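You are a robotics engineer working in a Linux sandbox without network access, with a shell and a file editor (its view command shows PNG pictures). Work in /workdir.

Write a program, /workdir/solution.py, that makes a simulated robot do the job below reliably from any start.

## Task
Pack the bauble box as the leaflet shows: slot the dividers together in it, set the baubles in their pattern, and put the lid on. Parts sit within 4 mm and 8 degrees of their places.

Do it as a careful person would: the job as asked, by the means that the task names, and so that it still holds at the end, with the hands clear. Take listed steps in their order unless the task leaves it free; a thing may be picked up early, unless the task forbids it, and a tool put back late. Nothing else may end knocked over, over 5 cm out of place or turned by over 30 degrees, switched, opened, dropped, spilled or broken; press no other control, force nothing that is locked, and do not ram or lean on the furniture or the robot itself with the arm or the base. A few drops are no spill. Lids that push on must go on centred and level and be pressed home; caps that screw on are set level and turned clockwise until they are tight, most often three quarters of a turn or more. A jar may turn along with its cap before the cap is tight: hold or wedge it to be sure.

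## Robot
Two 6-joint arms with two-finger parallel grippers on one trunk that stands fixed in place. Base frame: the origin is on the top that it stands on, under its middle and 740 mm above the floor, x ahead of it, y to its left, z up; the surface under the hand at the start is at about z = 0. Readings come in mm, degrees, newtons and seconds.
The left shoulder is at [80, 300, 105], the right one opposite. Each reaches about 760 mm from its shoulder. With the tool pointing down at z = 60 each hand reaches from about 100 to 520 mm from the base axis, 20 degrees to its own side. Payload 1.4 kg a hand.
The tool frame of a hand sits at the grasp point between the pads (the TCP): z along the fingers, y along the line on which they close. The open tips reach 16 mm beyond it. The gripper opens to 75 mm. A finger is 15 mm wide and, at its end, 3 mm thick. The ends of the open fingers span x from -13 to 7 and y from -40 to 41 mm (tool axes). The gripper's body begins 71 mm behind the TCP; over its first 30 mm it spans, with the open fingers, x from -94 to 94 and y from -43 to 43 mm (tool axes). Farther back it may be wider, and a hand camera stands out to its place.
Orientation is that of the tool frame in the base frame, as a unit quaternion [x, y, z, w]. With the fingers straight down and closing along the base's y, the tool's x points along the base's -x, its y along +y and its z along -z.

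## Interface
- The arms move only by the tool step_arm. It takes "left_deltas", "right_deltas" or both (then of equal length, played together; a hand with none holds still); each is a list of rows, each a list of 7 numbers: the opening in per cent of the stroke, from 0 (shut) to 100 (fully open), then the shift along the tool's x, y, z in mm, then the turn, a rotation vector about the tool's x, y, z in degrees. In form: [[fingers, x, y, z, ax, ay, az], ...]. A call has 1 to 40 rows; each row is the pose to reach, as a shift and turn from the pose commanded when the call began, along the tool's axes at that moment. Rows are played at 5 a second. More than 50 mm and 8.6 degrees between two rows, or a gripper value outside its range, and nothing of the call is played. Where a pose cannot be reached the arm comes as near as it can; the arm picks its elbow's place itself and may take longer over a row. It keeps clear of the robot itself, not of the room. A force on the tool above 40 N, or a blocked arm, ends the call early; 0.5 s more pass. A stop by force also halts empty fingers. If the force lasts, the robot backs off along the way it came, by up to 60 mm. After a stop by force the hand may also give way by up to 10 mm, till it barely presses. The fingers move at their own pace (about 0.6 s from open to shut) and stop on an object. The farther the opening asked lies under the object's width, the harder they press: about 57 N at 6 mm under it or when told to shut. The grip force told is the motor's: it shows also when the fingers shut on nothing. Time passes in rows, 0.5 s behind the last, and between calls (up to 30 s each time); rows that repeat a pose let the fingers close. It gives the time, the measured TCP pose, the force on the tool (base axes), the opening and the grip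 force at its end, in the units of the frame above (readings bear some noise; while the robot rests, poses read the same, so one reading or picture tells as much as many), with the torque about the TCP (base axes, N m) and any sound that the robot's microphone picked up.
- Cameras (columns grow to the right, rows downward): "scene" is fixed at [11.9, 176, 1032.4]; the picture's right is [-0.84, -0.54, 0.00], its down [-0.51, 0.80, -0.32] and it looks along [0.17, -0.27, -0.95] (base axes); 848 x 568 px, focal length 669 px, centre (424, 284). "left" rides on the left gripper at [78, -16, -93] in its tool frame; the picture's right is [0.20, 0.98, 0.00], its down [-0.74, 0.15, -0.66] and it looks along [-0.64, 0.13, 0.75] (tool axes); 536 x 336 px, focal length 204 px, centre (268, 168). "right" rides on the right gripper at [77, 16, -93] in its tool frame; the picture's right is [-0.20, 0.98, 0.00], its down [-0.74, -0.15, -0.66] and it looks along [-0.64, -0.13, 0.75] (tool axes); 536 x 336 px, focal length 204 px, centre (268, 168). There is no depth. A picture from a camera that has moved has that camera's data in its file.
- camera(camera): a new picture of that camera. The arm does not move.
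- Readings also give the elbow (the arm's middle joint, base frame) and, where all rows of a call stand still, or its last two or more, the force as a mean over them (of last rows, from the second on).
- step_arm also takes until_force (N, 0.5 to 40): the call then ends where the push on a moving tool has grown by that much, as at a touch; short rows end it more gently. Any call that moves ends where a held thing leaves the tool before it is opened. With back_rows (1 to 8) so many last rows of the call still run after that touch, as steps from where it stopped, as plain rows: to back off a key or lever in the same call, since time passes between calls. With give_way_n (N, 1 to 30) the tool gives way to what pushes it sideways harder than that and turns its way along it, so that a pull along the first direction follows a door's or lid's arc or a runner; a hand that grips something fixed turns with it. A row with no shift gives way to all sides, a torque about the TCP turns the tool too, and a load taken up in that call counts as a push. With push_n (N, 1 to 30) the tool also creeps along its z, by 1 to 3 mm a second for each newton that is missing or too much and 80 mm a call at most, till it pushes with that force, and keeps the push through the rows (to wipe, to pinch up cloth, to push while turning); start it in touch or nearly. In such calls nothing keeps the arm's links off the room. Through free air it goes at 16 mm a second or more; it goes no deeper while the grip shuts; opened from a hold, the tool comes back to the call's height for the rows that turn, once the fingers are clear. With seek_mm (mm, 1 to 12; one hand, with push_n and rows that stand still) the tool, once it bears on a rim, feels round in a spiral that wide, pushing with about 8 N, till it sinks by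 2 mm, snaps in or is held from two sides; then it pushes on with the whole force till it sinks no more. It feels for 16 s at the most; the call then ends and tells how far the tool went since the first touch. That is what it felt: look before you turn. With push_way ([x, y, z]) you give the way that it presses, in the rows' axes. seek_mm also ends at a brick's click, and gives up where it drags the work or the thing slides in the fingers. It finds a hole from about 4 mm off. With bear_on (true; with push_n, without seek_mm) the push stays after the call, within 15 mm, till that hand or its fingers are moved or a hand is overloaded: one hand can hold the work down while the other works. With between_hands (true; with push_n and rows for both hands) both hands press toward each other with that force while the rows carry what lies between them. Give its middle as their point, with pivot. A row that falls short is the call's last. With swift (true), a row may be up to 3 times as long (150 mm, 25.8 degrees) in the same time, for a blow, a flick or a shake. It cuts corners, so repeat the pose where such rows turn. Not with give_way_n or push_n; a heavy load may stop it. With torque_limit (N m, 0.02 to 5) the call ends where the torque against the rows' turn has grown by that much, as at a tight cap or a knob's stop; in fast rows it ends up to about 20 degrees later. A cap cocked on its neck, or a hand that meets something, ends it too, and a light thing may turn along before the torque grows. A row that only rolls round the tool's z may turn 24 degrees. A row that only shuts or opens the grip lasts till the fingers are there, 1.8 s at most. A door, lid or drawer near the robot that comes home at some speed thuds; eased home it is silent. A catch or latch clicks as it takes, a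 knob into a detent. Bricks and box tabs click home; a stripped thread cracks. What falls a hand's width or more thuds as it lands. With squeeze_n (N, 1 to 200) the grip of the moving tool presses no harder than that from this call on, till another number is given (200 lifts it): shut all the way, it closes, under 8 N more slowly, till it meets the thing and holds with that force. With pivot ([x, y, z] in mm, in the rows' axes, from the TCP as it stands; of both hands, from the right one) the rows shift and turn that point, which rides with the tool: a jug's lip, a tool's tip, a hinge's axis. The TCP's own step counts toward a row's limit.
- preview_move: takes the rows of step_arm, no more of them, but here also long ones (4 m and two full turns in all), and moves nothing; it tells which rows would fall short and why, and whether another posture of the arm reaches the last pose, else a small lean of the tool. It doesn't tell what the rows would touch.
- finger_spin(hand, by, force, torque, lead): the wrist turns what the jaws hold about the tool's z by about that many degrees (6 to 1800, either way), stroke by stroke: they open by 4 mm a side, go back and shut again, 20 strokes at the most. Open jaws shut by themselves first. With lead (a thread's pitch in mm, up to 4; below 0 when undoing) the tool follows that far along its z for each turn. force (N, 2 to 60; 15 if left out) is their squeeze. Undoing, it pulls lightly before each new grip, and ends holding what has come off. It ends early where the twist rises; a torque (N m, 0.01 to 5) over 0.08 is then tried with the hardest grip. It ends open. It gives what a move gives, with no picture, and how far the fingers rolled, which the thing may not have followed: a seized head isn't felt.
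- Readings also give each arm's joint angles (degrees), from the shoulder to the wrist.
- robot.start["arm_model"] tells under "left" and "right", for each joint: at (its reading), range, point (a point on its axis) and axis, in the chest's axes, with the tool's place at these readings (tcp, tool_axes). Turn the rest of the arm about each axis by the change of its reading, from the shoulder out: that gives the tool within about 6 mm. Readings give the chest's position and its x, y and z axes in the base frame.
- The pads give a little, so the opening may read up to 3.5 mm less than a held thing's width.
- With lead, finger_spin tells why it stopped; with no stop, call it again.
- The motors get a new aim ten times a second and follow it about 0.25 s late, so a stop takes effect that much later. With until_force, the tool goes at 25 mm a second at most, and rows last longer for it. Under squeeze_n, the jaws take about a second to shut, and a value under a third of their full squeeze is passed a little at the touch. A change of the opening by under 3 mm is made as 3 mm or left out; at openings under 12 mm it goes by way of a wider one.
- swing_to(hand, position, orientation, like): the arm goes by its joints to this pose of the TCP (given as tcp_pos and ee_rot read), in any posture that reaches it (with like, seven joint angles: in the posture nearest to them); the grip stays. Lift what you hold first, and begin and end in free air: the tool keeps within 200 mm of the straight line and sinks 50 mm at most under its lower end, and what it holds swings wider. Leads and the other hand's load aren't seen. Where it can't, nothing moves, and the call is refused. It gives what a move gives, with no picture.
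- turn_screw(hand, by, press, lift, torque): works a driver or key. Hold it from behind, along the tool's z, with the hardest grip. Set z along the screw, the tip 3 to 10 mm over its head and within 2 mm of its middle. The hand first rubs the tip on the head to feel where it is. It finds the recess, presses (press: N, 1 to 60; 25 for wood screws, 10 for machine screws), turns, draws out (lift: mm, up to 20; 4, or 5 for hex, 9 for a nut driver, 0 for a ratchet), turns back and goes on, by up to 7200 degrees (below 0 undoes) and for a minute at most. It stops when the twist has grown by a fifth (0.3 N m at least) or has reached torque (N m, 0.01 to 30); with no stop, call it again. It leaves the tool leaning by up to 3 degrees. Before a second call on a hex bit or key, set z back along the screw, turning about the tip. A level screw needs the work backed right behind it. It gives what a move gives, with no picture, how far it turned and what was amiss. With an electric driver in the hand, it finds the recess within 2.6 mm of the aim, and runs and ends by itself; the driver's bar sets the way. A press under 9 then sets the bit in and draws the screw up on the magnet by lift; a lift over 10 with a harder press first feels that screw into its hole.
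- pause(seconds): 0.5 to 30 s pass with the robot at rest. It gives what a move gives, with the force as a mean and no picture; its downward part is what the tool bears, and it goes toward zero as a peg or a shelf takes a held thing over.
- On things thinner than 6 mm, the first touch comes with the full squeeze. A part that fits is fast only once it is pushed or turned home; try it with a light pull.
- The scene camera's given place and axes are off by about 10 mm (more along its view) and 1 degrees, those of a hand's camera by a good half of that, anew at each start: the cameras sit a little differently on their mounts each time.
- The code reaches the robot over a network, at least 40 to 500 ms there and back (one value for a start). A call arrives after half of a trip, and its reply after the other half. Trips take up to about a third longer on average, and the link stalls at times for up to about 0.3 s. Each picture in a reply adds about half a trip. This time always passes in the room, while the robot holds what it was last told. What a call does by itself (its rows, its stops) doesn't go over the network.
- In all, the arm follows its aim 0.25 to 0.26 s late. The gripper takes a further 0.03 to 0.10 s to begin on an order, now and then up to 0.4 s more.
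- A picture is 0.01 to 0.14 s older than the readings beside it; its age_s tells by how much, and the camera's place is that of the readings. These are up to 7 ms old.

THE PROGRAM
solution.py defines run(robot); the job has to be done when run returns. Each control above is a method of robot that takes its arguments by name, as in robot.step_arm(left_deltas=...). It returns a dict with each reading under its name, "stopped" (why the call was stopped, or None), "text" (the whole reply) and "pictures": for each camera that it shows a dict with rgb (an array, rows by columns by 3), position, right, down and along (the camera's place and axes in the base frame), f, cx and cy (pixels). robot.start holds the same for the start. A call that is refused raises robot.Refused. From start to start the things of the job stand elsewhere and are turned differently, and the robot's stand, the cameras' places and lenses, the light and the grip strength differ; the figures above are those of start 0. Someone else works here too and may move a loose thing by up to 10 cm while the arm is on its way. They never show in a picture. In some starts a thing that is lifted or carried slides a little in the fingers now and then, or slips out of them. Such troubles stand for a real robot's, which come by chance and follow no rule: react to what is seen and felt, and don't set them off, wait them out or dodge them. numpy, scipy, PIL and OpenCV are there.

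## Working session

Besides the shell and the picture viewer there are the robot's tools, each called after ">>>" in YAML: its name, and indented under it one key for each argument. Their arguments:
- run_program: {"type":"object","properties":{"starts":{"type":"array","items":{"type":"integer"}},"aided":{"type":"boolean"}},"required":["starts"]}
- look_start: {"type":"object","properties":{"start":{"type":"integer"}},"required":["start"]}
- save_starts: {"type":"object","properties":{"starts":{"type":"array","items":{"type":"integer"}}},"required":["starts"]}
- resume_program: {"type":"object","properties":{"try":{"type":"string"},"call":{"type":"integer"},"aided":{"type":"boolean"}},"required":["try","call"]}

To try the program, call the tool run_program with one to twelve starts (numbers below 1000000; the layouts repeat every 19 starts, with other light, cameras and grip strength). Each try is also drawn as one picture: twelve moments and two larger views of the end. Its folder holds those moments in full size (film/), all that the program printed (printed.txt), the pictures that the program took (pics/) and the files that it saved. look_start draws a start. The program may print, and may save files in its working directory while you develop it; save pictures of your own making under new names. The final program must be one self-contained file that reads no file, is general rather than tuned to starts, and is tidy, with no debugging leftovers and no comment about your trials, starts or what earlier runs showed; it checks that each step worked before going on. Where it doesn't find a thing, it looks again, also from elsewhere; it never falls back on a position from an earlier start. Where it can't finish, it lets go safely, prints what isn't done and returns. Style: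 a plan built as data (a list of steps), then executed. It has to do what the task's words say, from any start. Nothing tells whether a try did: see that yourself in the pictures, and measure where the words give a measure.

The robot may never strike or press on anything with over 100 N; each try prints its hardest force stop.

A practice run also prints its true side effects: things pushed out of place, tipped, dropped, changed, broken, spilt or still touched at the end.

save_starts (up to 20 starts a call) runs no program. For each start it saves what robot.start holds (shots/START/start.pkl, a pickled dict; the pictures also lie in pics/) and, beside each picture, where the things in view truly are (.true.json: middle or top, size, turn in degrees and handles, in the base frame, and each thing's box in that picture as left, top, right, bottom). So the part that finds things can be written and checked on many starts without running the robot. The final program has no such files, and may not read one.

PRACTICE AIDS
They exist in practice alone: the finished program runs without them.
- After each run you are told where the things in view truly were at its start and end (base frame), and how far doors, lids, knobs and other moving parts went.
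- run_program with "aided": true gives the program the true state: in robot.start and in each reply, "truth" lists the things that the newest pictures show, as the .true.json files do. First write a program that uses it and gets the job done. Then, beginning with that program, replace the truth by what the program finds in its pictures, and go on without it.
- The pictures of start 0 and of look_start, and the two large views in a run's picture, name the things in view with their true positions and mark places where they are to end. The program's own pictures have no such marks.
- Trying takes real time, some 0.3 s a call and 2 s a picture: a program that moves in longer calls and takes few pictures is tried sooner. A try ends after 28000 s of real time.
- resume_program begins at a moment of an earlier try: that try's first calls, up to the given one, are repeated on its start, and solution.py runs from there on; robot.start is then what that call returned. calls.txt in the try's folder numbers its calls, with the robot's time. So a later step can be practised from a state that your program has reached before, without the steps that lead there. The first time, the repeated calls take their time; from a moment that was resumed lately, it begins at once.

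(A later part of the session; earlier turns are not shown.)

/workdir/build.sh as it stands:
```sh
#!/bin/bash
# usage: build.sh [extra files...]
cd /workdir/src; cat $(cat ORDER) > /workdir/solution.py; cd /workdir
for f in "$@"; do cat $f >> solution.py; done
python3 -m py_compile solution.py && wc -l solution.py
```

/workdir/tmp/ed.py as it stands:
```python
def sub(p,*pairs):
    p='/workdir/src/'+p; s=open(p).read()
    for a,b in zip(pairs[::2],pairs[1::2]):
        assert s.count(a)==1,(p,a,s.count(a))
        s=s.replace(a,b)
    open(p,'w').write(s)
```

View /workdir/tmp/s.png

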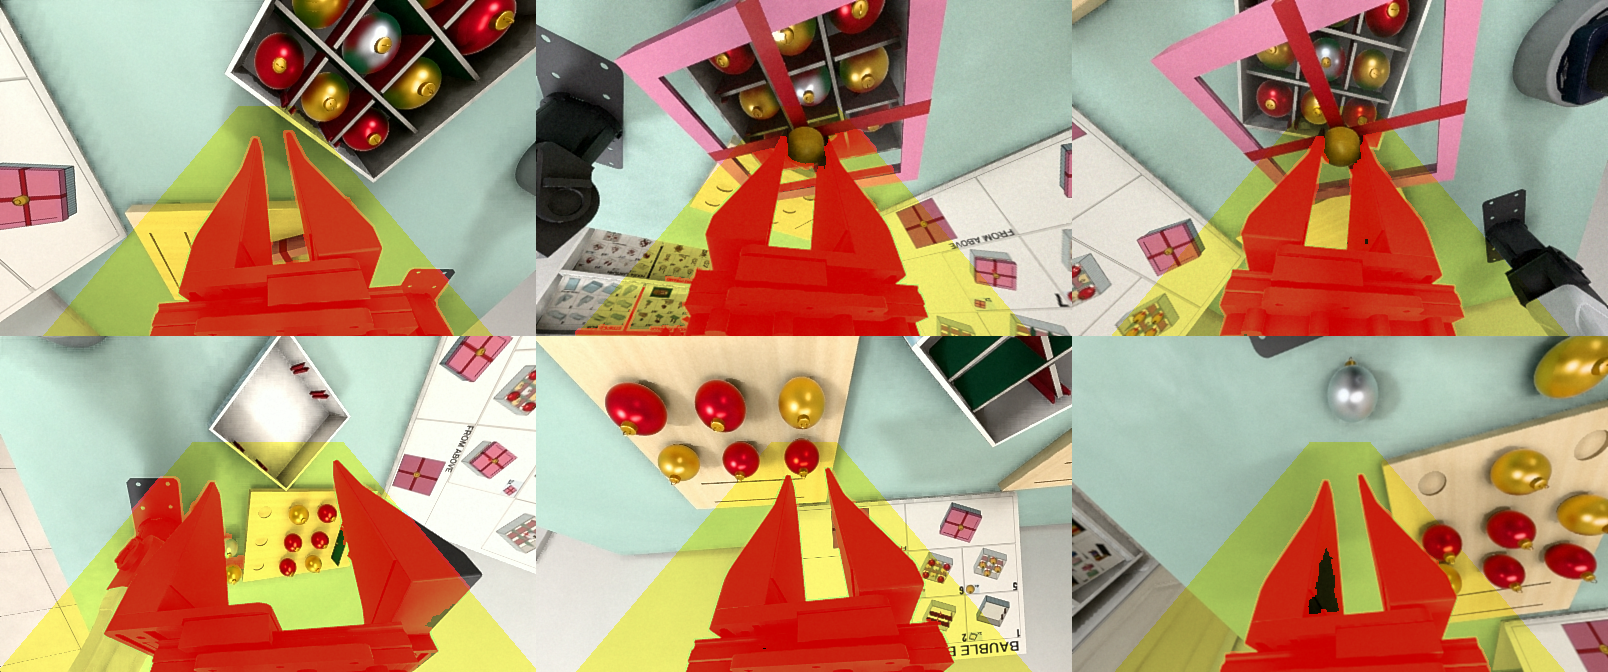

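```bash
cd /workdir/tmp && python3 -c "
from ed import sub
sub('view.py','68 + 0.8 * self.opening','62 + 1.2 * self.opening')"; cd ..; ./build.sh src/dev.py
```

```text
2279 solution.py
```

>>> resume_program:
  try: "016_start0"
  call: 339
  aided: true

```text
start 0: the program ran to its end; ended at 587 s after 0 calls; force stops 0; side effects: none; picture: runs/017_start0/film.png
truly, at the start (base frame, mm): bauble box middle [242.0, -104.0, 27.0], turned 54.0 degrees; red divider middle [421.0, 176.0, 26.0], turned -87.0 degrees; red divider middle [469.0, 178.0, 26.0], turned -87.0 degrees; green divider middle [419.0, -330.0, 26.0], turned -91.0 degrees; green divider middle [467.0, -331.0, 26.0], turned -91.0 degrees; silver bauble middle [171.0, -332.0, 21.0], turned 88.0 degrees; gold bauble middle [131.0, -252.0, 21.0], turned -92.0 degrees; gold bauble middle [182.0, -399.0, 21.0], turned -113.0 degrees; gold bauble middle [360.0, -393.0, 33.0], turned -91.0 degrees; gold bauble middle [301.0, -264.0, 33.0], turned -91.0 degrees; red bauble middle [299.0, -328.0, 33.0], turned -91.0 degrees; red bauble middle [363.0, -265.0, 33.0], turned -91.0 degrees; red bauble middle [298.0, -392.0, 33.0], turned -91.0 degrees; red bauble middle [361.0, -329.0, 33.0], turned -91.0 degrees; window lid middle [267.0, 188.0, 37.0], turned -67.0 degrees; parts board middle [347.0, -329.0, 8.0], turned -91.0 degrees
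truly, at the end (base frame, mm): bauble box middle [239.0, -102.0, 27.0], turned 54.0 degrees; red divider middle [257.0, -115.0, 24.0], turned -126.0 degrees; red divider middle [220.0, -88.0, 24.0], turned -126.0 degrees; green divider middle [225.0, -120.0, 24.0], turned -36.0 degrees; green divider middle [252.0, -83.0, 24.0], turned -37.0 degrees; silver bauble middle [239.0, -100.0, 25.0], turned 175.0 degrees; gold bauble middle [202.0, -74.0, 25.0], turned -49.0 degrees; gold bauble middle [211.0, -139.0, 25.0], turned -9.0 degrees; gold bauble middle [277.0, -130.0, 25.0], turned -66.0 degrees; gold bauble middle [267.0, -64.0, 25.0], turned -60.0 degrees; red bauble middle [173.0, -112.0, 25.0], turned -30.0 degrees; red bauble middle [228.0, -37.0, 25.0], turned -48.0 degrees; red bauble middle [304.0, -90.0, 25.0], turned -28.0 degrees; red bauble middle [250.0, -167.0, 25.0], turned -58.0 degrees; window lid middle [268.0, 188.0, 37.0], turned -67.0 degrees; parts board middle [349.0, 172.0, 8.0], turned -87.0 degrees
Traceback (most recent call last):
  File "solution.py", line 2277, in run
    try: _run(SPY)
         ~~~~^^^^^
  File "solution.py", line 2158, in run
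    world = World(robot, PLAN)
  File "solution.py", line 2238, in init2
    def init2(W, *a): SPY.W = W; init(W, *a)
                                 ~~~~^^^^^^^
  File "solution.py", line 1562, in __init__
    self.arms = {side: Arm(robot, side) for side in ("left", "right")}
                       ~~~^^^^^^^^^^^^^
  File "solution.py", line 1025, in __init__
    self.given_mount = inverse(self.aim) @ picture_pose(robot.start["pictures"][side])
                                                        ~~~~~~~~~~~~~~~~~~~~~~~^^^^^^
KeyError: 'left'

end t 587.0 pics 0
```

```bash
cd /workdir; wc -l src/*.py; cat src/dev.py
```

```text
   220 src/arm.py
   207 src/bauble.py
    83 src/box.py
   115 src/calib.py
   114 src/dev.py
    65 src/divider.py
    41 src/exp.py
   128 src/fit.py
   181 src/hands.py
   139 src/job.py
   171 src/kin.py
    35 src/lid.py
    38 src/plan.py
    23 src/probe.py
    47 src/solids.py
   276 src/things.py
    26 src/tips.py
   127 src/view.py
   307 src/world.py
  2343 total


import pickle, time, builtins, traceback
np.set_printoptions(precision=1, suppress=True, linewidth=200)
_log = None
def log(*a):
    builtins.print(f'{SPY.t:6.1f} #{SPY.n} p{SPY.pics}', *a, file=_log); _log.flush()
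def print(*a):
    builtins.print(*a); log('PRINT', *a)
class Spy:
    """development only: logs every call"""
    def __init__(s, robot):
        s._r, s.start, s.Refused = robot, robot.start, robot.Refused
        s.truth, s.t, s.last = robot.start.get('truth'), robot.start['t'], robot.start
        s.f = open('log.pkl', 'wb'); s.calls = open('moves.pkl', 'wb'); s.n = 0; s.tags = []; s.W = None; s.pics = 0
    def __getattr__(s, name):
        def call(**kw):
            r = getattr(s._r, name)(**kw); s.n += 1; tag = '/'.join(s.tags[-2:])
            s.t = r.get('t', s.t)
            if name == 'camera':
                s.truth = r.get('truth'); c = kw['camera']; a = s.W.arms.get(c)
                pickle.dump(dict(tag=tag, cam=c, call=s.n, pic=r['pictures'][c], truth=s.truth, read=a and a.read, slack=a and a.slack, tool=a and a.pose,
                    camera=a and a.pose @ a.mount, given=a and a.given_mount, opening=a and a.opening, box=s.W.box,
                    held=a and a.held and (a.held.thing.name, a.held.in_hand)), s.f); s.f.flush(); s.pics += 1
            elif name != 'preview_move':
                s.last = r
                pickle.dump((s.n, name, tag, kw, {k: v for k, v in r.items() if k not in ('pictures', 'truth')}), s.calls); s.calls.flush()
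                extra = [l for l in r['text'].split('\n') if l and not l.startswith(('left_', 'right_', 'chest', 't:', 'stops so far')) and 'joints allow' not in l]
                if extra or r.get('stopped'): log('   !', r.get('stopped'), *extra)
            return r
        return call
def true_of(thing, pose):
    T = [t for t in SPY.truth or [] if thing.NAME in t['name'] and 'box' not in t['name'] and (thing.NAME == 'lid' or thing.colour in t['name'])]
    if not T: return ''
    c = apply(pose, [0, 0, {'divider': 20, 'bauble': 3, 'lid': 21}[thing.NAME]])
    t = min(T, key=lambda t: np.linalg.norm(t['centre'] - c))
    yaw = '' if thing.NAME == 'bauble' else f" dyaw {wrap(yaw_of(pose) - t['yaw'], 90):.1f}"
    return f"| est-true {c - t['centre']} tilt {angle_between(pose[:3, 2], UP):.0f}/{t['tilt']}{yaw}"
def in_box(thing, place):
    B = [t for t in SPY.truth or [] if t['name'] == 'bauble box']
    if not B: return ''
    yaw = yaw_of(SPY.W.box); box = flat_pose(*B[0]['centre'][:2], 0, yaw + wrap(B[0]['yaw'] - yaw, 90))
    return 'SLOT' + true_of(thing, box @ place)
def spy_on(owner, name, after=None, tag=True):
    f = owner[name] if isinstance(owner, dict) else getattr(owner, name)
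    def g(*a, **k):
        if tag: SPY.tags.append(name)
        r = 'EXC'
        try:
            r = f(*a, **k); return r
        finally:
            if tag: SPY.tags.pop()
            if after:
                try: after(r, *a, **k)
                except Exception as e: log('devlog', name, repr(e))
    if isinstance(owner, dict): owner[name] = g
    else: setattr(owner, name, g)
def _box(r, W, view, **k):
    B = [t for t in SPY.truth or [] if t['name'] == 'bauble box']
    if r is None: log('    box not seen')
    elif not B or np.linalg.norm(r[:2, 3] - B[0]['centre'][:2]) > 2 or abs(r[2, 3]) > 1.5: log('    box', r[:3, 3], f'yaw {yaw_of(r):.1f} tilt {angle_between(r[:3, 2], UP):.1f} lanes {W.lanes:.1f}', *[(t['centre'], t['yaw']) for t in B])
def _held(r, g):
    p = g.arm.pose @ g.in_hand; t = g.thing; x = ''
    if t.NAME == 'divider': x = f"fit {None if t.seen is None else offset_from(g.in_hand, t.seen)} sup {t.fit.support:.2f} {t.fit.hits}"
    log('    held', f'open {g.arm.opening}', g.in_hand[:3, 3], true_of(t, p), x)
def _line(r, arm, *poses, **k):
    if SPY.tags[-1:] and SPY.tags[-1] in ('slide_home', 'wiggle', 'come_down') and np.abs(arm.pose[:3, 3] - poses[-1][:3, 3]).max() > 3.5: log('      line', SPY.tags[-1], f'z {poses[-1][2, 3]:.0f} miss', arm.pose[:3, 3] - poses[-1][:3, 3], offset_from(poses[-1], arm.pose)[:3], 'F', arm.force)
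_run = run
def run(robot):
    global SPY, _log
    _log = open('dev.txt', 'w'); SPY = Spy(robot); G = globals()
    init = World.__init__
    def init2(W, *a): SPY.W = W; init(W, *a)
    World.__init__ = init2
    spy_on(World, 'calibrate'); spy_on(World, 'search')
    spy_on(World, 'survey', lambda r, W: [log('known', t.name, t.place, true_of(t, t.pose)) for t in W.loose] + [log('leaflet', W.leaflet_foot, 'left edge', W.left_edge)])
    spy_on(World, 'see_box', _box, False)
    spy_on(World, 'inspect', lambda r, W, t: log('  inspect', t.name, r, t.place, true_of(t, t.pose)))
    spy_on(G, 'pick', lambda r, W, g: log('  pick', r, g.arm.side, g.thing.name, f'cost {g.cost:.0f} rel {angle_between(g.in_hand[:3, 2], -UP):.0f} open {g.arm.opening}', g.arm.joints))
    spy_on(Grasp, 'look', _held, False)
    spy_on(G, 'bring_over', lambda r, W, g, p: log('  over', r is not None, g.arm.joints)); spy_on(G, 'put_down', lambda r, *a: log('  put_down', r))
    spy_on(G, 'relay', lambda r, *a: log('  relay', r)); spy_on(G, 'come_down', lambda r, arm, pose, *a: log('     down', arm.pose[:3, 3] - pose[:3, 3]))
    spy_on(G, 'empty_dimple', lambda r, v, d: log('    dimple', d, r))
    spy_on(G, 'slide_home', lambda r, *a: log('  slide_home', r)); spy_on(G, 'wiggle'); spy_on(Arm, 'line', _line, False)
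    spy_on(Arm, 'press', lambda r, arm, *a: log('      press', r[:3, 3], 'after', arm.pose[:3, 3]))
    for K in (Divider, Bauble, Lid):
        spy_on(K, 'refit', lambda r, t, W, v: log('    refit', r, t.place, true_of(t, t.pose), f'raw {angle_between(best_axis(t.evidence), UP):.0f} ev {t.evidence.max():.2f} ' + ' '.join(map(str, t.sound))if t.NAME == 'bauble' else ''), False)
        spy_on(K, 'sits', lambda r, t, W, p: log('  sits', r, getattr(t, 'report', ''), in_box(t, p)))
    def stop(r, W, s):
        if SPY.pics > 170: raise SystemError('too long')
    _note = World.note
    def note(W, v): stop(0, 0, 0); _note(W, v)
    World.note = note
    spy_on(G, 'do', lambda r, W, s: log('STEP', s.name, r))
    if robot.start['t'] > 50:
        def resumed(W):
            W.calibrate(); T = {}
            for arm in W.arms.values():
                W.go(arm, np.array([10.0, 0, 95, 70, 90, 0])); arm.look(); T.update({(t['name'], tuple(t['centre'])): t for t in SPY.truth})
            SPY.camera(camera='scene'); T.update({(t['name'], tuple(t['centre'])): t for t in SPY.truth})
            B = [t for t in T.values() if t['name'] == 'bauble box'][0]; W.box = flat_pose(*B['centre'][:2], 0, B['yaw']); W.lanes = 1.0
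            for step in PLAN:
                c = apply(W.box @ step.place, [0, 0, {'divider': 20, 'bauble': 3, 'lid': 21}[step.kind.NAME]])
                if any(step.kind.NAME in t['name'] and 'box' not in t['name'] and np.linalg.norm(c - t['centre']) < 6 for t in T.values()):
                    W.packed[step] = step.kind(step.colour, W.box @ step.place, 1.0)
            for t in json.load(open(f"/workdir/shots/{int(os.getcwd().split('start')[-1].split('_')[0]) % 19}/pics/000_scene.true.json"))['things']:
                if 'divider' in t['name']: W.loose.append(Divider(t['name'].split()[0], flat_pose(*t['centre'][:2], 6, t['yaw'])))
            W.place_board('red'); W.place_board('green'); W.loose = []
            log('resumed with', len(W.packed), W.boards.keys()); W.search(W.all_known, 8)
        import json, os
        World.survey = resumed; _do = G['do']; G['do'] = lambda W, s: s in W.packed or _do(W, s)
    try: _run(SPY)
    except Exception: print(traceback.format_exc())
    builtins.print('end t', SPY.t, 'pics', SPY.pics)
```

```bash
cd /workdir; cat src/job.py src/hands.py
```

```text
class Step:
    """One step of the leaflet: a part, and its place in the box's frame."""

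    def __init__(self, kind, colour, where, x, y, z, yaw=0.0):
        self.kind, self.colour, self.place = kind, colour, flat_pose(x, y, z, yaw)
        self.name = f"{colour} {kind.NAME} {where}"


CELLS = 2 * LANE
PLAN = [
    Step(Divider, "red", "in the first guides", 0, -LANE, BOX_FLOOR),
    Step(Divider, "red", "in the second guides", 0, LANE, BOX_FLOOR),
    Step(Divider, "green", "in the first notches", -LANE, 0, BOX_FLOOR, 90),
    Step(Divider, "green", "in the second notches", LANE, 0, BOX_FLOOR, 90),
    Step(Bauble, "silver", "in the middle", 0, 0, IN_BOX),
    Step(Bauble, "gold", "at the first side", CELLS, 0, IN_BOX),
    Step(Bauble, "gold", "at the second side", 0, CELLS, IN_BOX),
    Step(Bauble, "gold", "at the third side", -CELLS, 0, IN_BOX),
    Step(Bauble, "gold", "at the fourth side", 0, -CELLS, IN_BOX),
    Step(Bauble, "red", "in the first corner", CELLS, CELLS, IN_BOX),
    Step(Bauble, "red", "in the second corner", -CELLS, CELLS, IN_BOX),
    Step(Bauble, "red", "in the third corner", -CELLS, -CELLS, IN_BOX),
    Step(Bauble, "red", "in the fourth corner", CELLS, -CELLS, IN_BOX),
    Step(Lid, "pink", "on the box", 0, 0, LID_SEAT),
]
TRIES = 8


def choose(world, step):
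    """A loose part for a step, freshly looked at."""
    for _ in range(6):
        if not world.search(lambda: world.known(step.kind, step.colour)):
            break
        known, goal = world.known(step.kind, step.colour), apply(world.box, step.place[:3, 3])
        strays = [thing for thing in known if world.in_box(thing.place)]
        thing = min(strays or known, key=lambda thing: 1000 * thing.failures + np.linalg.norm(thing.place - goal))
        if world.inspect(thing):
            return thing
    raise Failure(f"no {step.colour} {step.kind.NAME} is to be found")


def relay(world, bauble, goal):
    """Moves a bauble into an empty dimple, turning its cap up on the way; false if there is no such move."""
    others = [thing.place for thing in world.loose if thing is not bauble]
    dimples = [dimple for dimple in world.dimples if all(np.linalg.norm(dimple - place) > 30 for place in others)]
    for grasp, dimple in plan_relay(world, bauble, goal, dimples)[:4]:
        if np.linalg.norm(dimple - bauble.place) > 10.0:
            dimple = empty_dimple(world.look_at(dimple, (170, 200, 240)), dimple)
        if dimple is not None:
            pick(world, grasp)
            pose, _ = righting(world, grasp.arm, bauble, grasp.in_hand[:3, 2], dimple + 0.5 * UP)
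            put_down(world, grasp, moved(pose, dimple + 0.5 * UP - apply(pose, grasp.in_hand[:3, 3])))
            return True
    return False


def fetch(world, step):
    """Gets a step's part into a hand that can also set it in its place."""
    thing = choose(world, step)
    for _ in range(4):
        goal = world.box @ step.place
        grasp = plan_grasp(world, thing, goal)
        if step.kind is Bauble and (grasp is None or thing.tilt > 20.0) and relay(world, thing, goal):
            if not world.inspect(thing):
                break
        elif grasp is not None:
            pick(world, grasp)
            return grasp
        else:
            break
    thing.failures += 1
    raise Failure(f"no hand can take the {step.colour} {step.kind.NAME} to its place")


def deliver(world, step, grasp):
    """Sets a held part in its place, or back where it came from if that can't be done."""
    arm = grasp.arm
    for _ in range(4):
        put = bring_over(world, grasp, step.place)
        if put is None:
            break
        if step.kind.set_in(arm, put):
            let_go(grasp)
            world.packed[step] = grasp.thing
            return
        rise(arm)
    put_down(world, grasp, grasp.origin @ inverse(grasp.in_hand))
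    raise Failure(f"the {step.name} doesn't go in")


def check(world, step):
    """Looks whether a part sits in its place; if it doesn't, it counts as loose again."""
    thing = world.packed[step]
    if not thing.sits(world, step.place):
        world.loose.append(world.packed.pop(step))
        raise Failure(f"the {step.name} doesn't sit right")


def recover(world):
    """Gets both hands up into free air, holding only what they still have, and looks for what was dropped."""
    dropped = False
    for arm in world.arms.values():
        if arm.held and not arm.held.holding():
            arm.held.thing.lay(arm.pose @ arm.held.in_hand)
            world.lose(arm.held.thing)
            arm.held, dropped = None, True
        if not arm.held and arm.opening < 16.0:
            arm.set_grip(18.0)
        rise(arm)
    if dropped:
        world.look_at_box()
        world.search(world.all_known)


def do(world, step):
    for _ in range(TRIES):
        try:
            recover(world)
            if step not in world.packed:
                held = [arm.held for arm in world.arms.values() if arm.held]
                deliver(world, step, held[0] if held else fetch(world, step))
            check(world, step)
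            return True
        except (Failure, world.robot.Refused) as trouble:
            print(f"{step.name}: {trouble}")
    return False


def run(robot):
    world = World(robot, PLAN)
    world.survey()
    for step in PLAN:
        if not do(world, step):
            break
    for arm in world.arms.values():
        world.park(arm)
    print("not done:", [step.name for step in PLAN if step not in world.packed])


ROUND_THE_BALL = Jaws(50.0, 46.0, 10, 30.0, 40.0)


class Grasp:
    """An arm's grasp on a part: first as planned, then as held."""

    def __init__(self, arm, thing, pose, jaws, cost):
        self.arm, self.thing, self.jaws, self.cost = arm, thing, jaws, cost
        self.in_hand, self.origin = inverse(pose) @ thing.pose, thing.pose

    def balls(self):
        return np.c_[apply(self.in_hand, self.thing.COVER[:, :3]), self.thing.COVER[:, 3]]

    def holding(self):
        return self.jaws.least < self.arm.opening < self.jaws.most

    def look(self):
        """A picture with the part in the hand, which also tells how it sits there now."""
        view = self.arm.look()
        if not self.holding():
            raise Failure(f"{self.thing.name} has slipped out")
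        self.in_hand = self.thing.in_hand(view, self.in_hand)
        view.hide(apply(view.tool @ self.in_hand, self.thing.CORNERS))
        return view


def plan_grasp(world, thing, goal):
    """The best grasp that takes a part from where it is to a goal, or None."""
    (holds, costs), grasps = thing.holds(), []
    takes, puts = (pose @ thing.SAME[:, None] @ holds for pose in (thing.pose, goal))
    for arm in world.arms.values():
        solids = world.beside(arm, thing)
        total = effort(arm, takes, thing.lift(thing.pose), solids, thing.JAWS.open) + costs + thing.shunned(takes)
        if np.isfinite(total.min()):
            total += effort(arm, puts, thing.lift(goal), solids, thing.JAWS.release).min(axis=0)
            grasps.append(Grasp(arm, thing, takes[np.unravel_index(np.argmin(total), total.shape)], thing.JAWS, total.min()))
    return min((grasp for grasp in grasps if np.isfinite(grasp.cost)), key=lambda grasp: grasp.cost, default=None)


def round_the_ball(world, arm, bauble, centre, opening):
    """Tool poses with the fingers on both sides of a ball, and their costs."""
    heading, pitch = grid(range(0, 360, 10), range(-45, 56, 5))
    turn = hand_turn(heading, pitch)
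    poses = frame(turn, centre - turn @ [0.0, 0.0, 9.0])
    return poses, effort(arm, poses, bauble.lift(frame(None, centre)), world.beside(arm, bauble), opening) + (pitch / 30) ** 2


def righting(world, arm, bauble, caps, dimple):
    """For caps given in the tool frame, the best tool pose at a dimple and its cost, with the tilt that is left."""
    poses, costs = round_the_ball(world, arm, bauble, dimple, ROUND_THE_BALL.release)
    total = costs + 1.5 * np.degrees(np.arccos(np.clip(caps @ poses[:, 2, :3].T, -1, 1)))
    return poses[np.argmin(total, axis=-1)], total.min(axis=-1)


def plan_relay(world, bauble, goal, dimples):
    """A grasp round a bauble, and the dimple to set it into, more upright and in reach for its way to the goal."""
    start, options = bauble.pose, []
    takes = {arm: round_the_ball(world, arm, bauble, bauble.place, ROUND_THE_BALL.open) for arm in world.arms.values()}
    for dimple in dimples:
        bauble.pose = frame(None, dimple)
        onward = plan_grasp(world, bauble, goal)
        bauble.pose = start
        for arm, (poses, costs) in takes.items():
            caps = bauble.axis @ poses[:, :3, :3]
            total = costs + righting(world, arm, bauble, caps, dimple)[1] + 300.0 * ramp(np.abs(caps[:, 1]), 0.55, 1.0)
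            total += bauble.shunned(poses) + (onward.cost if onward else 100.0)
            options.append((Grasp(arm, bauble, poses[np.argmin(total)], ROUND_THE_BALL, total.min()), dimple))
    return sorted((option for option in options if np.isfinite(option[0].cost)), key=lambda option: option[0].cost)


def rise(arm):
    """Lifts a hand straight up until it is above everything, or as far as it can go."""
    balls = arm.balls(arm.opening)
    wanted = ALL_BELOW + 4.0 - (apply(arm.pose, balls[:, :3])[:, 2] - balls[:, 3]).min()
    for height in np.arange(wanted, 2.0, -6.0):
        if arm.margin(arm.chain.solve(arm.above(arm.pose, height))) > 0.0:
            if not arm.line(arm.above(arm.pose, height), pace=10, free=False):
                raise Failure(f"the {arm.side} arm stopped: {arm.stopped}")
            return


def come_down(arm, pose, *stations):
    """Lowers the tool onto a pose, lining it up at these heights above it; false if something is in the way."""
    for height in (*stations, 0.0):
        stage = arm.above(pose, height)
        arm.line(stage, pace=9 if height else 5, free=height > 12.0)
        if arm.pose[2, 3] > stage[2, 3] + 8.0:
            return False
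        arm.settle(stage, *((0.8, 2.5, 3) if height else (0.9, 1.5, 2)))
    return np.linalg.norm(arm.pose[:3, 3] - pose[:3, 3]) < 5.5


def pick(world, grasp):
    """Takes a part up, after a last look at it from just above."""
    arm, thing = grasp.arm, grasp.thing
    arm.grip = grasp.jaws.open
    world.go(arm, arm.above(thing.pose @ inverse(grasp.in_hand), thing.lift(thing.pose)))
    view = arm.look()
    if not thing.refit(world, view) and thing.missing(view, world.around(thing)):
        world.lose(thing)
        raise Failure(f"{thing.name} is gone")
    if np.linalg.norm(thing.place - grasp.origin[:3, 3]) > 8.0 or angle_between(grasp.origin[:3, 2], thing.pose[:3, 2]) > 12.0:
        raise Failure(f"{thing.name} doesn't lie as it did")
    pose = moved(grasp.origin @ inverse(grasp.in_hand), thing.place - grasp.origin[:3, 3])
    thing.tried.append(pose)
    if not come_down(arm, pose, 14.0):
        raise Failure(f"the fingers don't get down to {thing.name}")
    arm.set_grip(0.0, squeeze_n=grasp.jaws.squeeze)
    if not grasp.holding():
        raise Failure(f"the fingers missed {thing.name}")
    grasp.origin, grasp.in_hand = thing.pose, thing.clamped(inverse(arm.pose) @ thing.pose)
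    arm.held = grasp
    world.loose.remove(thing)
    thing.tried.pop()
    grasp.look()
    arm.line(arm.above(arm.pose, thing.lift(thing.pose)), pace=10, free=False)
    if not grasp.holding():
        raise Failure(f"{thing.name} has slipped out")


def bring_over(world, grasp, place):
    """Brings a held part above its place in the box, and gives the tool pose that sets it there."""
    arm, thing = grasp.arm, grasp.thing
    for _ in range(5):
        goal = world.box @ place
        puts = goal @ thing.SAME @ inverse(grasp.in_hand)
        costs = effort(arm, puts, thing.lift(goal), world.beside(arm), grasp.jaws.release)
        if not np.isfinite(costs.min()):
            return None
        way = np.argmin(costs + 0.5 * travel(arm.joints, arm.chain.solve(puts)))
        world.go(arm, moved(puts[way], thing.lift(goal) * UP))
        box = world.see_box(grasp.look())
        if box is None:
            world.look_at_box()
            continue
        put = moved(world.box @ place @ thing.SAME[way], box[:3] @ place[:, 3] - (world.box @ place)[:3, 3]) @ inverse(grasp.in_hand)
        if (np.linalg.norm(offset_from(puts[way], put).reshape(2, 3), axis=1) < [4.0, 8.0]).all():
            return put
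    raise Failure("the box doesn't keep still under the hand")


def wiggle(arm, pose, radius):
    """Feels round a pose in a small circle."""
    arm.line(*[moved(pose, radius * rz(angle)[:, 0]) for angle in range(0, 361, 60)], pose, pace=4, free=False)


def slide_home(arm, put, free_height, stages, force):
    """Lowers a part that has to find its way in; false if it stays caught above its place."""
    arm.line(moved(put, free_height * UP))
    arm.settle(moved(put, free_height * UP), 0.6, 2.5, 4)
    for height in stages:
        stage = moved(put, height * UP)
        arm.line(stage, pace=4, free=False)
        for radius in (2.0, 3.5, None):
            if arm.pose[2, 3] < stage[2, 3] + 4.0:
                break
            if radius is None:
                return False
            wiggle(arm, stage, radius)
    return arm.press(force)[2, 3] < put[2, 3] + 2.5


def let_go(grasp):
    grasp.arm.set_grip(grasp.jaws.release)
    grasp.arm.held = None
    rise(grasp.arm)


def put_down(world, grasp, pose):
    """Sets a held part down outside the box, with the tool at a pose."""
    arm, thing = grasp.arm, grasp.thing
    world.go(arm, arm.above(pose, thing.lift(pose @ grasp.in_hand)))
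    centre = apply(pose, grasp.in_hand[:3, 3])
    grasp.look()
    pose = moved(pose, centre - apply(pose, grasp.in_hand[:3, 3]))
    come_down(arm, pose, 14.0)
    thing.lay(arm.pose @ grasp.in_hand)
    world.loose.append(thing)
    let_go(grasp)
```

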